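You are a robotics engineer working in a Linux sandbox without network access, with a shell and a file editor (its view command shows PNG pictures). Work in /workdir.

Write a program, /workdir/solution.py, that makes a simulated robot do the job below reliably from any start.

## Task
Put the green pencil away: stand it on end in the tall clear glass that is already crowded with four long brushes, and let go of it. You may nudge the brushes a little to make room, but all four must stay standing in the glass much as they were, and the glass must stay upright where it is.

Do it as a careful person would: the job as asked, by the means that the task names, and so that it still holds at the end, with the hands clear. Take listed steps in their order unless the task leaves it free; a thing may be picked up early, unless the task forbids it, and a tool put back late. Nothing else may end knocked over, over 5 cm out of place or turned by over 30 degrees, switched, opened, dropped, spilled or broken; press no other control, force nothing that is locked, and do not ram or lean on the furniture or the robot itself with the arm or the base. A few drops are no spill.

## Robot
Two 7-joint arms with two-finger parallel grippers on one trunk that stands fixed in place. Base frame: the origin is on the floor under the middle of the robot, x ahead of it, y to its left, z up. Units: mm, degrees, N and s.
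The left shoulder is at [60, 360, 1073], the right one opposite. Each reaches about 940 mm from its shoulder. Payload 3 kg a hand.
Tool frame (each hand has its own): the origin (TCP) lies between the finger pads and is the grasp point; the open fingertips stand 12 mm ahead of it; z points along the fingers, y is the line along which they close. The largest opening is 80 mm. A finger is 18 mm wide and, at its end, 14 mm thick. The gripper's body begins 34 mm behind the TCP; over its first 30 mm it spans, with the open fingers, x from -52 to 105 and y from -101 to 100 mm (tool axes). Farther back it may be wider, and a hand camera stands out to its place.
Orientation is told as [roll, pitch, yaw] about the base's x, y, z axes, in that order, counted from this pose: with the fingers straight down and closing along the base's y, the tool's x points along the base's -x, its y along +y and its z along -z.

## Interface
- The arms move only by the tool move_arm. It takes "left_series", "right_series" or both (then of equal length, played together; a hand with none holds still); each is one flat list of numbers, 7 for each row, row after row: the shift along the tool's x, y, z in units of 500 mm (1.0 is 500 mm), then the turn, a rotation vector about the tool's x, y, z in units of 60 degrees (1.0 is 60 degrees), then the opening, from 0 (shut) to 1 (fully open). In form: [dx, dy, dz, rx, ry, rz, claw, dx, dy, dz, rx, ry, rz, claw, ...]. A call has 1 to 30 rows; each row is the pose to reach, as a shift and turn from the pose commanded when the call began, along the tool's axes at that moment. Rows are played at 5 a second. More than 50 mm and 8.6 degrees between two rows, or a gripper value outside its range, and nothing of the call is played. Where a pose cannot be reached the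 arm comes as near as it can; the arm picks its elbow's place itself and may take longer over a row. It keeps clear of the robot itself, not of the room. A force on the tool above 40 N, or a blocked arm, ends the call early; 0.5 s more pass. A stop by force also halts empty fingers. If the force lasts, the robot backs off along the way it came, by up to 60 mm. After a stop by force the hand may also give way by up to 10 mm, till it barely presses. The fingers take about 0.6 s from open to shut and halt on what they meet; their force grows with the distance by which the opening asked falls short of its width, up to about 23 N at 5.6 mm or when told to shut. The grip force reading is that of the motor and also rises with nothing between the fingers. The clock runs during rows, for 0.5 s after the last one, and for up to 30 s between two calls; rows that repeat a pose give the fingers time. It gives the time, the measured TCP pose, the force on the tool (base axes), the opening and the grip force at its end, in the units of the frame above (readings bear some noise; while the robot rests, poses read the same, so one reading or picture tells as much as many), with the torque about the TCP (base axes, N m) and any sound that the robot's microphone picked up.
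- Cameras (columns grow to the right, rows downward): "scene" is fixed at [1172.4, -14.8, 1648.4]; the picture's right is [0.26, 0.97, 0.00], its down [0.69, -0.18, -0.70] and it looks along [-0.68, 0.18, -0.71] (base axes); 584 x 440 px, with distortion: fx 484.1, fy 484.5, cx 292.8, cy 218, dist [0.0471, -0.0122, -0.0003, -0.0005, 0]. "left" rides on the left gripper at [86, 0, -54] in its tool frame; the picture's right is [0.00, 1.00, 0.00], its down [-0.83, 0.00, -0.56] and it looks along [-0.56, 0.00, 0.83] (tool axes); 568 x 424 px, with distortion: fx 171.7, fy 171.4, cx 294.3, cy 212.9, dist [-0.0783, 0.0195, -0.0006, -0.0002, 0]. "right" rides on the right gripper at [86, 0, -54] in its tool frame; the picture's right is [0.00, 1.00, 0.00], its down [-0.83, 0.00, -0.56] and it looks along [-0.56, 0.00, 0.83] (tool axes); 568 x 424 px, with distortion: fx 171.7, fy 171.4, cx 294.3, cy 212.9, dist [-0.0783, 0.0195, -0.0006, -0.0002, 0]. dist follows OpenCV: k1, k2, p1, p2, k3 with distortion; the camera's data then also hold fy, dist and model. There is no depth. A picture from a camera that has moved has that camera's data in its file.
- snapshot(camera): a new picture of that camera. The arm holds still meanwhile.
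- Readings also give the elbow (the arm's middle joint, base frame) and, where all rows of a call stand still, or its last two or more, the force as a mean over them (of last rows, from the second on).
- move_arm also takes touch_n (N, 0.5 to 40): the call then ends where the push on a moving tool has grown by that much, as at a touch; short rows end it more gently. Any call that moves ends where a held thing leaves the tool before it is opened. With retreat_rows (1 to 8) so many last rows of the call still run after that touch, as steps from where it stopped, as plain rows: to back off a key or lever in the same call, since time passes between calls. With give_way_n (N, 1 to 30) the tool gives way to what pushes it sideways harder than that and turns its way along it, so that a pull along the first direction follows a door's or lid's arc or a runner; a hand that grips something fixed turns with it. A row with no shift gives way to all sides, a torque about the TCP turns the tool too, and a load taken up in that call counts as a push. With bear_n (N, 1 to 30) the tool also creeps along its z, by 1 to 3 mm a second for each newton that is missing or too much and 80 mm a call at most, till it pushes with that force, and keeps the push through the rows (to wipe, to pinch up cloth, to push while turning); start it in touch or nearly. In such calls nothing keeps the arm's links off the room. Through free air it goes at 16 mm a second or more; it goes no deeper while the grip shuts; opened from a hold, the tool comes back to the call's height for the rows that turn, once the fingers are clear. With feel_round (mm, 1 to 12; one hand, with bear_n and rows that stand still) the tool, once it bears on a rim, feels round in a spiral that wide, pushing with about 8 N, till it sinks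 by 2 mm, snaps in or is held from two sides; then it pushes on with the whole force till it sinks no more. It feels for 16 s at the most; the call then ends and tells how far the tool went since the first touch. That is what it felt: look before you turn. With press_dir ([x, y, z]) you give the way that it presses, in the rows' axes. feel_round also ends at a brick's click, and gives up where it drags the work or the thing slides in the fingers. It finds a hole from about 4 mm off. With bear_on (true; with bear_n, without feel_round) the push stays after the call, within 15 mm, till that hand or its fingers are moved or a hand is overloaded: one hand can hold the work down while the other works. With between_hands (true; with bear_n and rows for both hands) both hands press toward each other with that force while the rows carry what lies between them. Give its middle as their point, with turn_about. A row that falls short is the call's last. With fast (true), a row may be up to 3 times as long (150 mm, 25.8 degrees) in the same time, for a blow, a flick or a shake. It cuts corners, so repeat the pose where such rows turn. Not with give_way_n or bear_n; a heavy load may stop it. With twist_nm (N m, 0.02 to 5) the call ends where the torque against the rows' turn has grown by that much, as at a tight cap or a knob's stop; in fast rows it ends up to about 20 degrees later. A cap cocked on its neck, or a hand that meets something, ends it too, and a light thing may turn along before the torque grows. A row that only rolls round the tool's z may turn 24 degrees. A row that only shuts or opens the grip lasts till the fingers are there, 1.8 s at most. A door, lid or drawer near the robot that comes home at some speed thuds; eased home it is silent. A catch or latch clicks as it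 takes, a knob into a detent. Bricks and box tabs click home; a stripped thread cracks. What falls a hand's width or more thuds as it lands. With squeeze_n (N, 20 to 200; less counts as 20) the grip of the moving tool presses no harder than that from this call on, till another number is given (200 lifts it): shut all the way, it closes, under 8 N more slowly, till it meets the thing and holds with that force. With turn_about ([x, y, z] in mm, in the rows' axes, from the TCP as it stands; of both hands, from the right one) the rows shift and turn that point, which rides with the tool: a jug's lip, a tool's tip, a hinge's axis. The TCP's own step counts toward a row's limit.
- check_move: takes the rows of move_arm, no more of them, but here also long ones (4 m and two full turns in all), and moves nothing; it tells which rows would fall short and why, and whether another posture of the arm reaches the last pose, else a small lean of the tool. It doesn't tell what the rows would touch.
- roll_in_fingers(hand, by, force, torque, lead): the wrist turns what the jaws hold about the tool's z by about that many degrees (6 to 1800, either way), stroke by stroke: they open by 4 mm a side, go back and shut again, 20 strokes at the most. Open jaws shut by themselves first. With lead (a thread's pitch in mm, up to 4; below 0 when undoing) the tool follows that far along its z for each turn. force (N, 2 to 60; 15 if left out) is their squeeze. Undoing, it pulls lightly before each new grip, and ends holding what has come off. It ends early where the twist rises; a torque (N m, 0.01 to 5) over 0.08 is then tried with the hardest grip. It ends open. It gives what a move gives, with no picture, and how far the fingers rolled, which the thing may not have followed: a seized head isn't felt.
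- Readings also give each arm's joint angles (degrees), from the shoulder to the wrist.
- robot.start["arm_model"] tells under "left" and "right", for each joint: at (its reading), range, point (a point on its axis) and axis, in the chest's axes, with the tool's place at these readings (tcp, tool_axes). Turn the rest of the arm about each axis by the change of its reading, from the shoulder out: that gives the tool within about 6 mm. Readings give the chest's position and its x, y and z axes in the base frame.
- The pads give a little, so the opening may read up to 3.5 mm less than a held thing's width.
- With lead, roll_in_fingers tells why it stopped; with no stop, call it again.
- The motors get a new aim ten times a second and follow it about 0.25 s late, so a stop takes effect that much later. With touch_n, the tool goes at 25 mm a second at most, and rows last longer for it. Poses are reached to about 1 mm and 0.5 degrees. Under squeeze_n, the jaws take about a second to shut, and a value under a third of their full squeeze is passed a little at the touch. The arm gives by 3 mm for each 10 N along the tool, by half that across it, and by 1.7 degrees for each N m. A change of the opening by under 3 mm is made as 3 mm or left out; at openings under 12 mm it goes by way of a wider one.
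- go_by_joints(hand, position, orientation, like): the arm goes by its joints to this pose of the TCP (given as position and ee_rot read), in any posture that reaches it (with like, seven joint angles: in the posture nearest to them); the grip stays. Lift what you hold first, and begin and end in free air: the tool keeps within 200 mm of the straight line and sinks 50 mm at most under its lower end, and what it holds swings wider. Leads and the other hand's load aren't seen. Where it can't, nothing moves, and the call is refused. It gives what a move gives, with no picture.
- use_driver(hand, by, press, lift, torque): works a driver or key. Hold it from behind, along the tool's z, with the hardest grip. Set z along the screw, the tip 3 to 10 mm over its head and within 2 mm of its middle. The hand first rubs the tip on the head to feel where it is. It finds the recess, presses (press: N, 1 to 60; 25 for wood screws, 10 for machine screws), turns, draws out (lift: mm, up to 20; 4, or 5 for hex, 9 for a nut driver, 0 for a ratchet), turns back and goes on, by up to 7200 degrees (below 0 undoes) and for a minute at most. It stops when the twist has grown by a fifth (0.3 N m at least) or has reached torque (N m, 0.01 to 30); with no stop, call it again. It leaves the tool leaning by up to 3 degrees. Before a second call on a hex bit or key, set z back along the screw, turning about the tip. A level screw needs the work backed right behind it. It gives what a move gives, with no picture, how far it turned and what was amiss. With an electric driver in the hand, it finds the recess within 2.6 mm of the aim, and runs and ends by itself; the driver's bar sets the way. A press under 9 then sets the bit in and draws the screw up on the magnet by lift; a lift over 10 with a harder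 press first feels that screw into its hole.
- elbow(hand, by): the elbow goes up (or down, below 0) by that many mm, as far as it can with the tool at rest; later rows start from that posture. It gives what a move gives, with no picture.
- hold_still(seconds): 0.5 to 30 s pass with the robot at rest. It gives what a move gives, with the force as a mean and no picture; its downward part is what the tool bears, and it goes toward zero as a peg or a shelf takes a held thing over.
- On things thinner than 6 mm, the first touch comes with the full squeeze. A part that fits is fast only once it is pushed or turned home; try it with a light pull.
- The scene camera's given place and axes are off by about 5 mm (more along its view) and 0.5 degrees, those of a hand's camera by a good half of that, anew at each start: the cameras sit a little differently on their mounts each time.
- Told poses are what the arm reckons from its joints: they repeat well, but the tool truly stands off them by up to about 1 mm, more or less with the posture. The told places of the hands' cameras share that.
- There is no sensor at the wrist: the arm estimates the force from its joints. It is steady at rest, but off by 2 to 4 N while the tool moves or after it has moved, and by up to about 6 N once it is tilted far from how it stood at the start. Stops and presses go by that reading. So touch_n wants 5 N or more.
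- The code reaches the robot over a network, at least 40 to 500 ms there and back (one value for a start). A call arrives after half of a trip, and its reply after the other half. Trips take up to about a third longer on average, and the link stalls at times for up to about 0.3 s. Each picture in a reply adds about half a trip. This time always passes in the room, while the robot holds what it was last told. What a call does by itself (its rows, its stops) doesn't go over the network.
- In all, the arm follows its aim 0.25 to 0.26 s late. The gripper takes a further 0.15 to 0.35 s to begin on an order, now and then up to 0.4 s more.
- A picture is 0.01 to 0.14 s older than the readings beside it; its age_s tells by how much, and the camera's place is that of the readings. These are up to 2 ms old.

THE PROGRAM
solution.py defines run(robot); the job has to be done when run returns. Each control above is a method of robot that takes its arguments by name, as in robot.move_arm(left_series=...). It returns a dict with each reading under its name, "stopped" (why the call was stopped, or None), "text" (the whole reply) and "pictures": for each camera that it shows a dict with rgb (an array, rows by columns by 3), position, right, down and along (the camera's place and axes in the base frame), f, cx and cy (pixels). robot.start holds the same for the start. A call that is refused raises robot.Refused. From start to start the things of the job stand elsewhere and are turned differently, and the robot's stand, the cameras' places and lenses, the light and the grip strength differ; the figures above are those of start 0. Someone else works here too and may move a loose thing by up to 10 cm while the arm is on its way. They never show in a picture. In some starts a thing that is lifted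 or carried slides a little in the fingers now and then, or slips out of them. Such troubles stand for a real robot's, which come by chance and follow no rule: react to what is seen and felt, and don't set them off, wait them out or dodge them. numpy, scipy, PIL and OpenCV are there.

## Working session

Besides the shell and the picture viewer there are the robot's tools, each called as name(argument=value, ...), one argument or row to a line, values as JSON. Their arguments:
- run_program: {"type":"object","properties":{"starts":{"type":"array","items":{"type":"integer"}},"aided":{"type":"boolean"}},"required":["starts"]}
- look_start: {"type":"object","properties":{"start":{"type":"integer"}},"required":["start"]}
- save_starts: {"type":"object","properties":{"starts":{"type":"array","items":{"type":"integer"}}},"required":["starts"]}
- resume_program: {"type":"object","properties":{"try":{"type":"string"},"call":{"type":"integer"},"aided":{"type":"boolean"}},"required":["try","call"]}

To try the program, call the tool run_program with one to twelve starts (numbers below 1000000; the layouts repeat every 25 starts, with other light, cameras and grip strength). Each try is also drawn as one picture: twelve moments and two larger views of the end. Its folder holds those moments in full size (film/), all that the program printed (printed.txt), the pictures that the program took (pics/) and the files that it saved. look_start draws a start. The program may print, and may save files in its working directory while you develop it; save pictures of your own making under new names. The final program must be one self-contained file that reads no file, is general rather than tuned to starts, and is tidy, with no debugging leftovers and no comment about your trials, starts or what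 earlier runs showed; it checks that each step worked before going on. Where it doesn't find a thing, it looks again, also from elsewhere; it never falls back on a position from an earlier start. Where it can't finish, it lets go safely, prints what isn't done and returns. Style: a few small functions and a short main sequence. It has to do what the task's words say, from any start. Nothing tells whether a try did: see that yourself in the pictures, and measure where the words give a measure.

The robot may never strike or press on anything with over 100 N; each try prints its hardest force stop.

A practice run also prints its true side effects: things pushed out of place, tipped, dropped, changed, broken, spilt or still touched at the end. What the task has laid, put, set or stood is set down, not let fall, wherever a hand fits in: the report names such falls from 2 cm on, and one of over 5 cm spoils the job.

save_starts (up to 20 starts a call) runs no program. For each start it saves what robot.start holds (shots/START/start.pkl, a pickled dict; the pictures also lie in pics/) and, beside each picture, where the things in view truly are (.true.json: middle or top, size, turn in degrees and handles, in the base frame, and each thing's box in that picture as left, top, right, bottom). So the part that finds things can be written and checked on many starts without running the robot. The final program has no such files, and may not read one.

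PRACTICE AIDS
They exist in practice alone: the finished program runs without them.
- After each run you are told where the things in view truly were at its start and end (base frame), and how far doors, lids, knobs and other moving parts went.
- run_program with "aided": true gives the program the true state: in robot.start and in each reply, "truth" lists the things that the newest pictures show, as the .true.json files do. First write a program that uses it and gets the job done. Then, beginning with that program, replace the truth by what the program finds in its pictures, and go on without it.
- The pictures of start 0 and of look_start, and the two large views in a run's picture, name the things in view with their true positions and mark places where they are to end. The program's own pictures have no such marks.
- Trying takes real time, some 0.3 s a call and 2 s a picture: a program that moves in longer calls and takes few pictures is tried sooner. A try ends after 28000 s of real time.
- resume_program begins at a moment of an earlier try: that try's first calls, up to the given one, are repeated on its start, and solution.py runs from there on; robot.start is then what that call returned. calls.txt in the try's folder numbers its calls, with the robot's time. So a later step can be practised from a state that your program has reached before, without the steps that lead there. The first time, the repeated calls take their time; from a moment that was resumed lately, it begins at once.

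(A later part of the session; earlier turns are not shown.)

```bash
cd /workdir; ls -R runs | head -60; cut -c1-700 runs/002_start3/printed.txt | sed -n 2,4p; cat runs/002_start3/calls.txt | cut -c1-200; python3 - <<'E'
from PIL import Image
import glob
fs=sorted(glob.glob('runs/002_start3/pics/*left.png'))[-6:]
M=Image.new('RGB',(568*3,424*2))
for j,f in enumerate(fs): M.paste(Image.open(f),(568*(j%3),424*(j//3)))
M.save('/tmp/a.png')
E
```

```text
runs:
002_start3

runs/002_start3:
calls.txt
film
film.png
pics
printed.txt
solution.py

runs/002_start3/film:
00_0s.png
01_0s.png
02_0s.png
03_7s.png
04_7s.png
05_7s.png
06_7s.png
07_7s.png
08_7s.png
09_11s.png
10_11s.png
11_11s.png

runs/002_start3/pics:
000_left.json
000_left.png
000_right.json
000_right.png
000_scene.json
000_scene.png
004_left.json
004_left.png
006_left.json
006_left.png
008_left.json
008_left.png
011_left.json
011_left.png
013_left.json
013_left.png
015_left.json
015_left.png
{'stopped': None, 'text': 'every row is in reach', 'every row is in reach': '', 'truth': [{'name': 'pencil', 'centre': [758.0, -169.0, 804.0], 'size': [172.0, 8.0, 8.0], 'yaw': -56.0, 'tilt': 0, 'foot_top_z': [800.0, 808.0]}, {'name': 'tall glass', 'centre': [758.0, 225.0, 875.0], 'size': [64.0, 62.0, 150.0], 'yaw': -80.0, 'tilt': 0, 'foot_top_z': [800.0, 950.0]}, {'name': 'art brush', 'centre': [768.0, 206.0, 926.0], 'size': [225.0, 9.0, 10.0], 'yaw': -62.0, 'tilt': 84, 'foot_top_z': [814.0, 1039.0]}, {'name': 'art brush', 'centre': [777.0, 214.0, 926.0], 'size': [225.0, 9.0, 10.0], 'yaw': -30.0, 'tilt': 87, 'foot_top_z': [814.0, 1039.0]}, {'name': 'art brush', 'centre': [779.0, 232.0, 926.
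{'stopped': None, 'text': 'left hand would fall short: row 1, 2 (row 1: the arm is stretched; short by 79.0 mm and 0.0 degrees; no clear posture reaches the last pose from here)', 'left hand would fall short': 'row 1, 2 (row 1: the arm is stretched; short by 79.0 mm and 0.0 degrees; no clear posture reaches the last pose from here)', 'truth': [{'name': 'pencil', 'centre': [758.0, -169.0, 804.0], 'size': [172.0, 8.0, 8.0], 'yaw': -56.0, 'tilt': 0, 'foot_top_z': [800.0, 808.0]}, {'name': 'tall glass', 'centre': [758.0, 225.0, 875.0], 'size': [64.0, 62.0, 150.0], 'yaw': -80.0, 'tilt': 0, 'foot_top_z': [800.0, 950.0]}, {'name': 'art brush', 'centre': [768.0, 206.0, 926.0], 'size': [225.0, 9.0, 1
[ 719.  225. 1108.] [[-1.    0.   -0.09]
1 0.1 s check_move
2 0.2 s check_move
3 1.6 s move_arm
4 1.7 s snapshot
5 3.1 s move_arm
6 3.2 s snapshot
7 4.7 s move_arm
8 4.8 s snapshot
9 6.7 s move_arm
10 6.8 s snapshot
11 8.9 s move_arm
12 9.1 s snapshot
13 10.8 s move_arm
14 10.9 s snapshot
```

View /tmp/a.png

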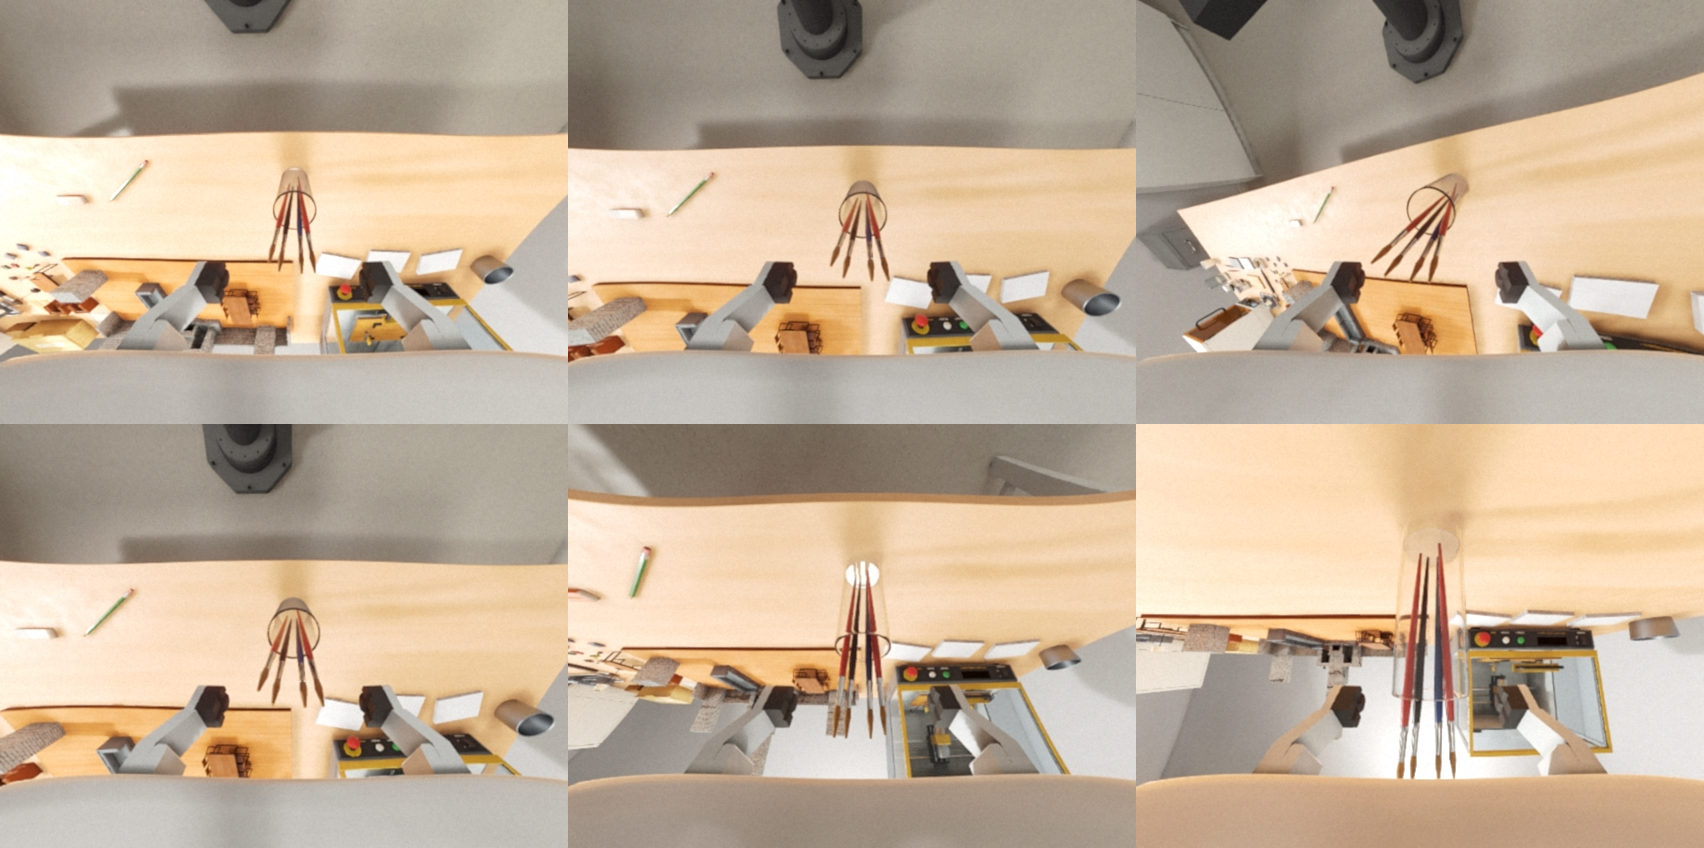

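View /workdir/runs/002_start3/film.png

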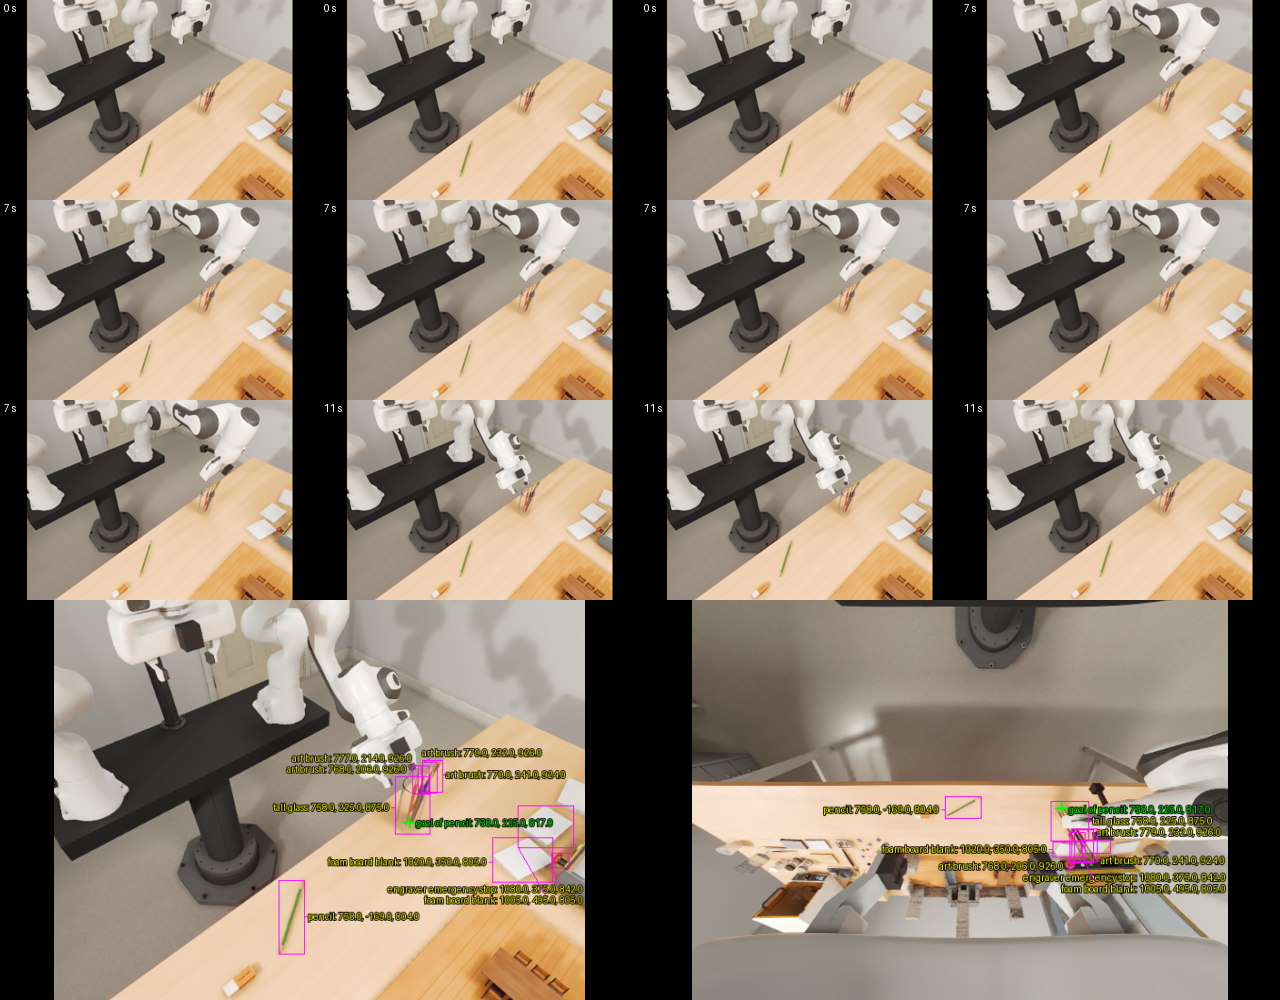

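```bash
cd /workdir; cat > dev/vis.py <<'E'
import numpy as np, cv2, json, pickle, glob
from PIL import Image
def load(f):
    d=json.load(open(f[:-4]+'.json')); d={k:(np.array(v,float) if isinstance(v,list) else v) for k,v in d.items()}
    d['rgb']=np.array(Image.open(f).convert('RGB')); return d
def project(pic,P):
    P=np.asarray(P,float); c=(P-pic['position'])@np.array([pic['right'],pic['down'],pic['along']]).T
    x,y=c[...,0]/c[...,2],c[...,1]/c[...,2]; k1,k2,p1,p2,k3=pic['dist']; r=x*x+y*y
    g=1+k1*r+k2*r*r+k3*r**3
    return np.stack([pic['f']*(x*g+2*p1*x*y+p2*(r+2*x*x))+pic['cx'],pic['fy']*(y*g+p1*(r+2*y*y)+2*p2*x*y)+pic['cy']],-1)
def crop(pic,c,r,z,pts=None):
    x0,y0=int(c[0]-r),int(c[1]-r)
    im=Image.fromarray(pic['rgb']).crop((x0,y0,x0+2*r,y0+2*r)).resize((2*r*z,2*r*z),Image.BICUBIC)
    im=np.array(im)
    if pts is not None:
        for u,v in pts: cv2.circle(im,(int((u-x0+.5)*z),int((v-y0+.5)*z)),1,(0,200,255),-1)
    return im
def sheet(ims,n,f):
    H=max(i.shape[0] for i in ims);W=max(i.shape[1] for i in ims)
    M=np.zeros((H*((len(ims)+n-1)//n),W*n,3),np.uint8)
    for j,i in enumerate(ims):
        if i.ndim==2: i=np.dstack([i]*3)
        M[H*(j//n):H*(j//n)+i.shape[0],W*(j%n):W*(j%n)+i.shape[1]]=i
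    Image.fromarray(M).save(f)
E
python3 - <<'E'
import sys; sys.path.insert(0,'dev')
from vis import *
fs=sorted(glob.glob('runs/002_start3/pics/*left.png'))[-6:]
a=np.linspace(0,6.283,24)
rim=np.c_[758+31*np.cos(a),225+31*np.sin(a),950+0*a]
ims=[]
for f,r,z in zip([fs[1],fs[2],fs[3],fs[4],fs[5]],[60,60,60,100,150],[8,8,8,5,3]):
    p=load(f); ims.append(crop(p,project(p,[758,225,950 if z>3 else 910]),r,z,project(p,rim)))
sheet([ims[1],ims[3]],2,'/tmp/a.png')
p=load(fs[0]);p2=load(fs[4])
sheet([crop(p,project(p,[758,-169,804]),30,8),crop(p2,project(p2,[758,-169,804]),30,8),ims[4]],3,'/tmp/b.png')
E
```

```text
(no output)
```

View /tmp/a.png

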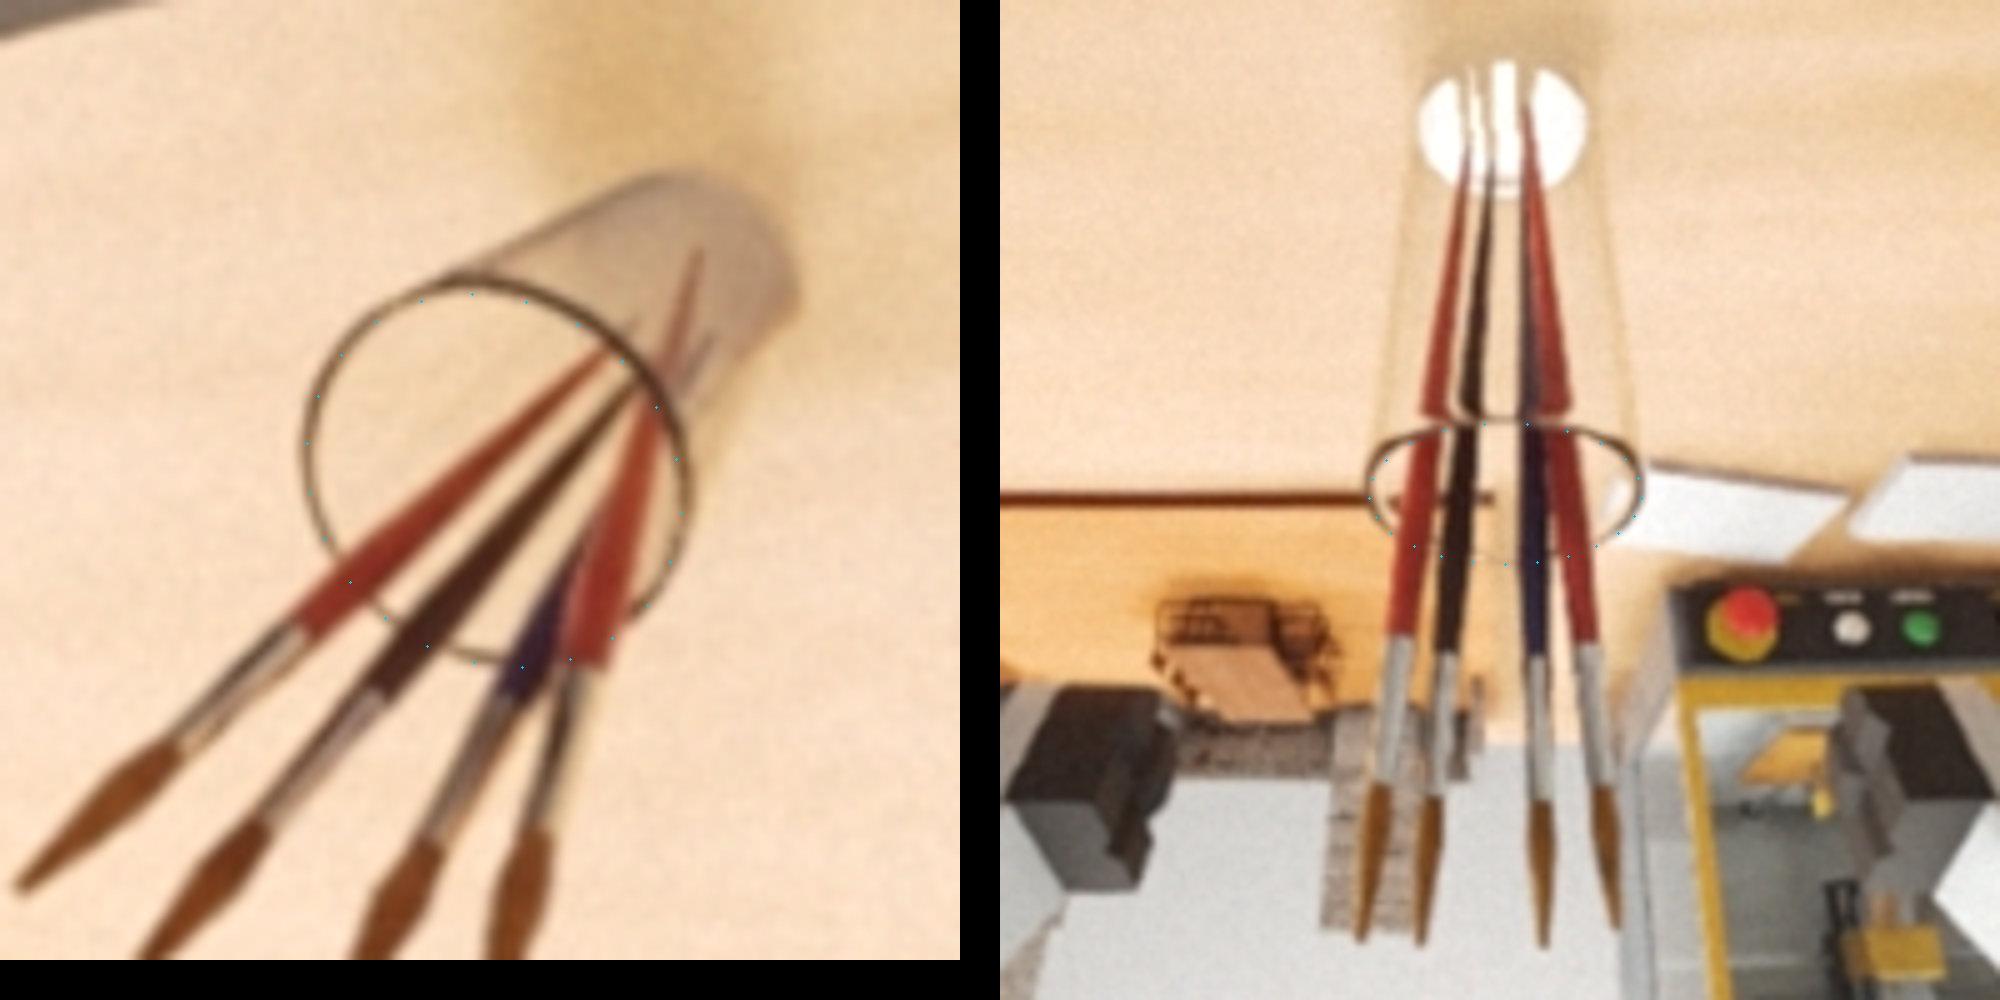

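```bash
cd /workdir; cat >> dev/vis.py <<'E'
def rays(pic,uv):
    K=np.array([[pic['f'],0,pic['cx']],[0,pic['fy'],pic['cy']],[0,0,1.]])
    n=cv2.undistortPointsIter(np.asarray(uv,float).reshape(-1,1,2),K,np.asarray(pic['dist'],float),None,None,(3,50,1e-9)).reshape(-1,2)
    d=np.c_[n,np.ones(len(n))]@np.array([pic['right'],pic['down'],pic['along']])
    return d/np.linalg.norm(d,axis=1,keepdims=True)
def tri(obs):
    A=0;b=0
    for p,uv in obs:
        d=rays(p,[uv])[0]; M=np.eye(3)-np.outer(d,d); A=A+M; b=b+M@p['position']
    return np.linalg.solve(A,b)
E
python3 - <<'E'
import sys; sys.path.insert(0,'dev')
from vis import *
fs=sorted(glob.glob('runs/002_start3/pics/*left.png'))[-6:]
A=load(fs[2]);Bp=load(fs[4])
ca=project(A,[758,225,950]);cb=project(Bp,[758,225,950])
fa=lambda u,v:(int(ca[0]-60)+u/8-.5,int(ca[1]-60)+v/8-.5)
fb=lambda u,v:(int(cb[0]-100)+(u-1000)/5-.5,int(cb[1]-100)+v/5-.5)
for n,a,b in [('tip1',(18,888),(1362,942)),('br1',(175,748),(1380,785)),('fer1',(303,630),(1402,637)),('br2',(262,822),(1432,797)),('fer2',(380,693),(1446,652)),('br3',(430,840),(1540,800)),('fer3',(510,697),(1535,657)),('br4',(538,830),(1603,786)),('fer4',(585,667),(1588,644))]:
    P=tri([(A,fa(*a)),(Bp,fb(*b))]); d=P-[758,225,0]; print(n,P.round(1),np.hypot(*d[:2]).round(1),np.degrees(np.arctan2(d[1],d[0])).round()+80)
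C=load(fs[5])
sheet([crop(C,project(C,[758,225,813]),50,9),crop(load(fs[1]),project(load(fs[1]),[758,225,900]),50,9)],2,'/tmp/a.png')
print(project(C,[758,225,813]),project(load(fs[1]),[758,225,900]))
E
```

```text
tip1 [ 771.9  197.4 1038.4] 30.9 17.0
br1 [ 770.8  199.5 1009.1] 28.5 17.0
fer1 [768.9 202.6 977.5] 24.9 16.0
br2 [ 781.7  209.4 1009.1] 28.3 47.0
fer2 [780.1 211.9 976.6] 25.7 49.0
br3 [ 783.8  232.8 1009.3] 26.9 97.0
fer3 [780.8 232.7 977.5] 24.1 99.0
br4 [ 783.7  246.4 1006.7] 33.4 120.0
fer4 [777.1 244.6 976.1] 27.3 126.0
[295.14977075 126.91952319] [294.58527049 206.29004127]
```

View /tmp/a.png

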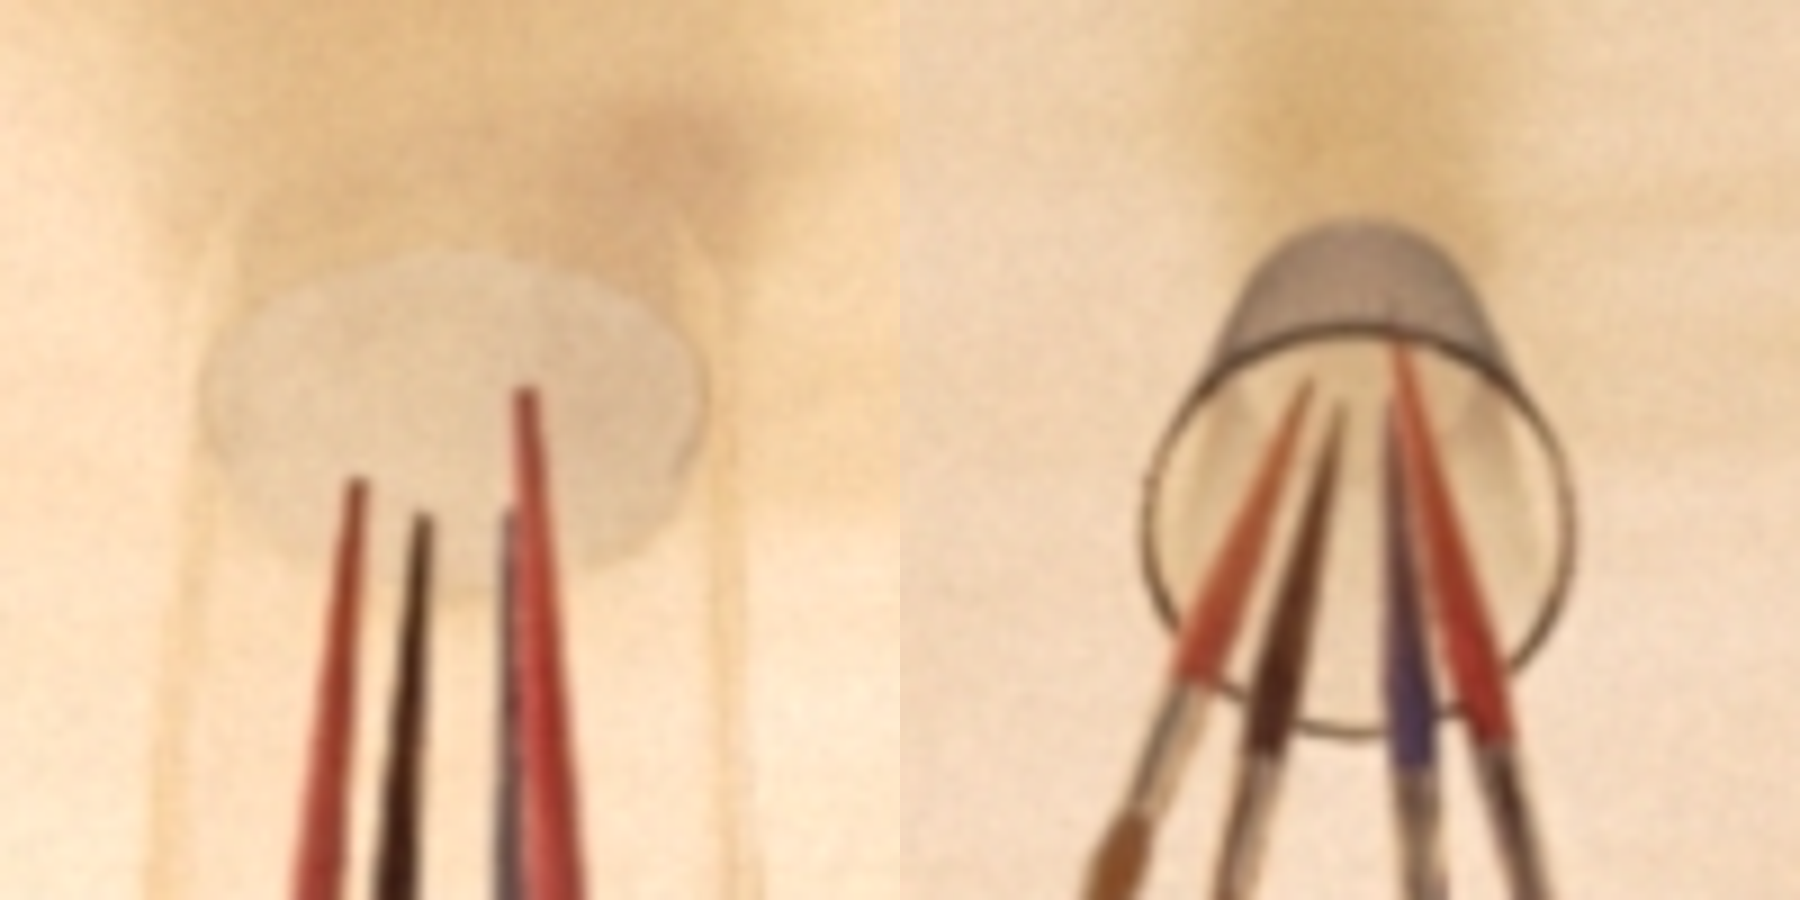

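```bash
cd /workdir; cat > dev/aided1.py <<'E'
import numpy as np, cv2
from scipy.spatial.transform import Rotation as Rot

UP = np.array([0., 0., 1.])
FINGERS_DOWN = np.diag([-1., 1., -1.])
SIDE = {'left': 1, 'right': -1}
TABLE, RIM, FLOOR, TIPS = 800., 950., 813., 1040.
LENGTH, HOLD = 172., 14.

def unit(v): return np.asarray(v, float) / np.linalg.norm(v)
def level(deg): return np.array([np.cos(np.radians(deg)), np.sin(np.radians(deg)), 0.])
def heading(v): return np.degrees(np.arctan2(v[1], v[0]))
def shoulder(hand): return np.array([60., 360. * SIDE[hand], 1073.])
def turn(v): return Rot.from_rotvec(v, degrees=True).as_matrix()

def grip_pose(point, along, toward, slant):
    """point on the pencil's axis, direction to free end, fingers' way"""
    c, s = np.cos(np.radians(slant)), np.sin(np.radians(slant))
    x, z = c * along - s * toward, c * toward + s * along
    depth = 12 * c + 9 * s - 3.5
    return point - depth * toward, np.c_[x, np.cross(z, x), z]

def chart(hand, pose):
    p, R = pose
    axis = np.cross(-UP, R[:, 2])
    swing = axis / max(np.linalg.norm(axis), 1e-9) * np.degrees(np.arccos(np.clip(-R[2, 2], -1, 1)))
    yaw = heading(-(turn(-swing) @ R)[:, 0])
    ahead = heading(p - shoulder(hand))
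    wrist = (SIDE[hand] * (yaw - ahead) + 225) % 360 - 225
    return np.r_[p, swing[:2], ahead + SIDE[hand] * wrist], wrist

def unchart(c): return c[:3], turn([c[3], c[4], 0]) @ turn(c[5] * UP) @ FINGERS_DOWN

def wrist_centre(hand, pose):
    p, R = pose
    w = p - 207 * R[:, 2]; d = shoulder(hand) - w
    return w + 88 * unit(d - R[:, 2] * (d @ R[:, 2]))

def stretch(hand, pose): return np.linalg.norm(wrist_centre(hand, pose) - shoulder(hand))

def hand_gap(pose, points, half=10):
    boxes = np.array([[[-10, -half - 14, -8], [10, half + 14, 12]], [[-11, -half - 26, -34], [11, half + 26, -8]],
                      [[-52, -101, -100], [52, 101, -34]], [[52, -28, -80], [105, 28, -34]], [[-55, -55, -260], [55, 55, -100]]])
    q = ((points - pose[0]) @ pose[1])[:, None]
    return np.linalg.norm(np.maximum(np.maximum(boxes[:, 0] - q, q - boxes[:, 1]), 0), axis=2).min()

class Rig:
    def __init__(s, robot):
        s.robot, s.now, s.claw = robot, robot.start, {'left': 1., 'right': 1.}
    def pose(s, h):
        return np.array(s.now[h + '_position'], float), Rot.from_euler('xyz', s.now[h + '_ee_rot'], degrees=True).as_matrix() @ FINGERS_DOWN
    def path(s, h, poses, mm, deg):
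        out, a = [], chart(h, s.pose(h))[0]
        for pose in poses:
            b = chart(h, pose)[0]
            n = int(max(np.linalg.norm((b - a)[:3]) / mm, np.linalg.norm((b - a)[3:]) / deg)) + 1
            out += [unchart(a + (b - a) * (k + 1) / n) for k in range(n)]
            a = b
        return out
    def series(s, h, path):
        p0, R0 = s.pose(h)
        return {h + '_series': [float(v) for p, R in path for v in (*(p - p0) @ R0 / 500, *Rot.from_matrix(R0.T @ R).as_rotvec(degrees=True) / 60, s.claw[h])]}
    def reaches(s, h, *poses):
        path = s.path(h, poses, 300, 45)
        t = s.robot.check_move(**s.series(h, path))['text']
        print('   check', len(path), t[:200])
        return 'every row is in reach' in t
    def move(s, h, *poses, mm=35, deg=6, **kw):
        path = s.path(h, poses, mm, deg)
        for k in range(0, len(path), 24):
            s.now = s.robot.move_arm(**s.series(h, path[k:k + 24]), **kw)
            if s.now['stopped']: break
        p, R = s.pose(h)
        print('move', h, p, 'err', (p - poses[-1][0]).round(1), round(np.degrees(Rot.from_matrix(R.T @ poses[-1][1]).magnitude()), 1), s.now['stopped'], s.now[h + '_joint angles'], 'est', round(chart(h, (p, R))[1]), round(stretch(h, (p, R))), 'open', s.now[h + '_opening'], s.now[h+'_contact_force'], 't', s.now['t'])
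        s.log(h)
        return not s.now['stopped']
    def grip(s, h, mm):
        s.claw[h] = mm / 80
        s.now = s.robot.move_arm(**s.series(h, [s.pose(h)] * 4))
        print('grip', s.now[h + '_opening'], s.now[h + '_finger_force'], s.now['stopped']); s.log(h)
    def look(s, cam):
        r = s.robot.snapshot(camera=cam); s.truth = r['truth']; return r['pictures'][cam]
    def log(s, h):
        extra = [l for l in s.now['text'].split('\n') if l.split(':')[0].split('_')[0].split(' ')[0] not in ('t', 'left', 'right', 'chest')]
        if extra: print('    TEXT', extra)
        t = true_pencil(s.now.get('truth', []))
        if t and s.claw[h] == 0:
            p, R = s.pose(h); u = t[1] @ R
            print('    in hand: end', ((t[0] - p) @ R).round(1), 'angle xz', np.degrees(np.arctan2(u[2], u[0])).round(1), 'y', np.degrees(u[1]).round(1), t[2]['centre'], t[2]['yaw'], t[2]['tilt'], t[2]['foot_top_z'])

def true_pencil(truth):
    for t in truth:
        if t['name'] == 'pencil':
            u = level(t['yaw']) * np.cos(np.radians(t['tilt'])) - UP * np.sin(np.radians(t['tilt']))
            return np.array(t['centre']) - 86 * u, u, t

def true_glass(truth):
    t = [t for t in truth if t['name'] == 'tall glass'][0]
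    c = np.array([*t['centre'][:2], 0.]); pts = []
    for (r0, a0), (r1, a1) in [((14, 18), (31, 17)), ((14, 50), (31, 47)), ((15, 100), (30, 96)), ((10, 200), (39, 116))]:
        pts.append(np.linspace(c + r0 * level(a0 + t['yaw']) + FLOOR * UP, c + r1 * level(a1 + t['yaw']) + TIPS * UP, 24))
    return c, np.concatenate(pts)

def obstacles(glass):
    c, brushes = glass
    wall = [c + 28 * level(a) + z * UP for a in range(0, 360, 15) for z in (830, 860, 890, 920)]
    return np.r_[brushes, wall]

def up(pose, mm): return pose[0] + mm * UP, pose[1]

def placings(glass):
    c, brushes = glass; pts = obstacles(glass); out = []
    spots = [c + r * level(a) for r in (8, 14) for a in range(0, 360, 20)]
    spots = [(s, np.linalg.norm((brushes - s)[:, :2], axis=1).min()) for s in spots]
    spots = [s for s, g in spots if g > 13]
    for slant in (0, 10, 20):
        for az in range(0, 360, 10):
            poses = [grip_pose(s + (FLOOR + LENGTH - HOLD) * UP, -UP, -level(az), slant) for s in spots]
            gaps = [min(hand_gap(p, pts), hand_gap(up(p, 45), pts)) - 4 for p in poses]
            pose, gap = poses[np.argmax(gaps)], max(gaps)
            for h in SIDE:
                far = max(stretch(h, pose), stretch(h, up(pose, 160)))
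                wrist = chart(h, pose)[1]
                bend = abs((az + 180 - heading(c - shoulder(h)) + 180) % 360 - 180)
                if gap > 3 and far < 705 and -195 < wrist < 105:
                    out.append((min(gap, 14) - max(0, far - 670) / 5 - max(0, 45 - bend - slant) / 5 + slant / 20, h, slant, az, pose, gap, far, bend))
    return sorted(out, key=lambda o: -o[0])

def pickable(h, pose, glass):
    return stretch(h, up(pose, 60)) < 708 and stretch(h, pose) < 708 and -195 < chart(h, pose)[1] < 105 and min(hand_gap(up(pose, z), obstacles(glass)) for z in (0, 80, 160)) > 15

def retract(h, pose, z):
    p = np.array([*pose[0][:2], z])
    while stretch(h, (p, pose[1])) > 690: p = p + 5 * level(heading(shoulder(h) - p))
    return p, pose[1]

def pick(rig, h, pose):
    rig.claw[h] = 30 / 80
    rig.move(h, retract(h, pose, 1080), up(pose, 60))
    rig.look(h)
    rig.move(h, up(pose, 6))
    rig.move(h, up(pose, -3), mm=2, touch_n=6)
    rig.move(h, up(rig.pose(h), 1))
    rig.look(h)
    rig.grip(h, 0)
    rig.move(h, up(pose, 40), mm=15)
    rig.look(h)

def park(rig, h):
    rig.move(h, (np.array([480., 430 * SIDE[h], 1200]), turn([-25 * SIDE[h], 0, 0]) @ FINGERS_DOWN))

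def run(robot):
    np.set_printoptions(suppress=True, precision=1)
    rig = Rig(robot); rig.truth = robot.start['truth']
    for h in SIDE: park(rig, h)
    for attempt in range(4):
        rig.look('scene')
        glass = true_glass(rig.truth); end, u, _ = true_pencil(rig.truth)
        print('PENCIL', end, u, 'GLASS', glass[0])
        if end[2] > 900: return
        plans = placings(glass)
        for p in plans[:4]: print('  plan', round(p[0], 1), p[1:4], np.round(p[5:]))
        direct = [p for p in plans if p[0] > plans[0][0] - 4 and pickable(p[1], grip_pose(end + HOLD * u, u, -UP, p[2]), glass)]
        if not direct:
            _, h2, slant2, az, pose2 = plans[0][:5]
            opts = [(abs(s - 86) / 2 + sl + max(0, stretch(h, g) - 670) + 20 * (h != h2), h, s, sg, sl, g) for h in SIDE for s in (30, 58, 86, 114, 142) for sg in (1, -1) for sl in (0, 10, 20) for g in [grip_pose(end + s * u, sg * u, -UP, sl)] if pickable(h, g, glass)]
            _, h, s, sg, sl, g = min(opts, key=lambda o: o[0])
            lays = []
            for x in range(700, 800, 25):
                for y in range(-200, 201, 25):
                    for a in range(0, 360, 15):
                        v = level(a); e = np.array([x, y, 804.]) - 86 * v
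                        if min(e[0], (e + 172 * v)[0]) < 660 or np.linalg.norm((e + 86 * v - glass[0])[:2]) < 170: continue
                        g1, g2 = grip_pose(e + s * v, sg * v, -UP, sl), grip_pose(e + HOLD * v, v, -UP, slant2)
                        cost = max(stretch(h, g1), stretch(h2, g2)) + abs(chart(h2, g2)[1] - chart(h2, pose2)[1]) / 5 + abs(chart(h, g1)[1] - chart(h, g)[1]) / 10 - min(e[0], (e + 172 * v)[0]) / 2
                        lays.append((cost, g1, g2))
            lay = next(g1 for _, g1, g2 in sorted(lays, key=lambda o: o[0]) if pickable(h, g1, glass) and pickable(h2, g2, glass))
            print('RELAY', h, s, sg, sl, lay[0])
            pick(rig, h, g)
            near = min(hand_gap(p, obstacles(glass)) for p in rig.path(h, [up(lay, 40)], 30, 10)) < 90
            if near: rig.move(h, retract(h, g, 1080), retract(h, lay, 1080))
            rig.move(h, up(lay, 40))
            rig.look(h)
            rig.move(h, up(lay, 1), mm=10)
            rig.grip(h, 25)
            rig.move(h, up(lay, 60), retract(h, lay, 1100))
            if h != h2: park(rig, h)
            continue
        for _, h, slant, az, pose, *rest in direct[:20]:
            g = grip_pose(end + HOLD * u, u, -UP, slant)
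            stage = (pose[0] + 90 * level(az) + 175 * UP, pose[1])
            if rig.reaches(h, retract(h, g, 1080), up(g, 60), g, up(g, 60), retract(h, g, 1100), up(stage, 60), stage, up(pose, 160), pose): break
        print('DIRECT', h, slant, az, np.round(rest))
        pick(rig, h, g)
        rig.move(h, retract(h, g, 1100)); rig.look(h)
        rig.move(h, up(stage, 60)); rig.look(h)
        rig.move(h, stage, up(pose, 160)); rig.look(h); rig.look('scene'); rig.look('left' if h == 'right' else 'right')
        if rig.now[h + '_opening'] < 2:
            print('LOST'); rig.move(h, stage, up(stage, 60)); park(rig, h); continue
        rig.move(h, up(pose, 80), mm=12); rig.look(h)
        rig.move(h, up(pose, 10), mm=12); rig.look(h)
        rig.move(h, up(pose, -2), mm=3, touch_n=5); rig.look('scene')
        rig.grip(h, 20)
        back = (pose[0] + 70 * level(az) + 15 * UP, pose[1])
        rig.move(h, back, mm=10); rig.look(h)
        rig.move(h, up(back, 150)); park(rig, h)
E
cp dev/aided1.py solution.py; python3 - <<'E'
import sys,json,time; sys.path.insert(0,'dev')
from aided1 import *
for i in range(15):
    tr=json.load(open(f'shots/{i}/pics/000_scene.true.json'))['things']
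    g=true_glass(tr); end,u,_=true_pencil(tr); t=time.time()
    plans=placings(g)
    direct = [p for p in plans if p[0] > plans[0][0] - 4 and pickable(p[1], grip_pose(end + HOLD * u, u, -UP, p[2]), g)]
    f=lambda p:(round(p[0],1),p[1:4],np.round(p[5:]).tolist())
    print(i,len(plans),f(plans[0]) if plans else None,'direct',f(direct[0]) if direct else None,round(time.time()-t,1))
E
```

```text
0 27 (15.0, ('left', 20, 80), [22.0, 640.0, 111.0]) direct None 0.1
1 70 (15.0, ('left', 20, 200), [16.0, 478.0, 33.0]) direct None 0.1
2 56 (15.0, ('left', 20, 210), [16.0, 521.0, 40.0]) direct None 0.1
3 48 (np.float64(14.6), ('left', 20, 140), [14.0, 478.0, 29.0]) direct (np.float64(13.9), ('right', 20, 190), [14.0, 676.0, 30.0]) 0.1
4 0 None direct None 0.1
5 15 (15.0, ('right', 20, 270), [14.0, 638.0, 69.0]) direct None 0.1
6 63 (15.0, ('left', 20, 140), [15.0, 509.0, 25.0]) direct None 0.1
7 39 (15.0, ('left', 20, 130), [14.0, 591.0, 41.0]) direct None 0.1
8 11 (np.float64(13.4), ('left', 20, 250), [12.0, 669.0, 76.0]) direct None 0.1
9 21 (15.0, ('right', 20, 280), [15.0, 628.0, 73.0]) direct None 0.1
10 40 (15.0, ('left', 20, 120), [14.0, 566.0, 52.0]) direct None 0.1
11 58 (15.0, ('left', 20, 120), [15.0, 456.0, 45.0]) direct None 0.1
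12 38 (15.0, ('right', 20, 230), [16.0, 550.0, 29.0]) direct (15.0, ('right', 20, 230), [16.0, 550.0, 29.0]) 0.1
13 7 (np.float64(8.5), ('left', 10, 260), [8.0, 665.0, 91.0]) direct None 0.1
14 34 (15.0, ('left', 20, 90), [16.0, 554.0, 82.0]) direct (15.0, ('left', 20, 90), [16.0, 554.0, 82.0]) 0.1
```

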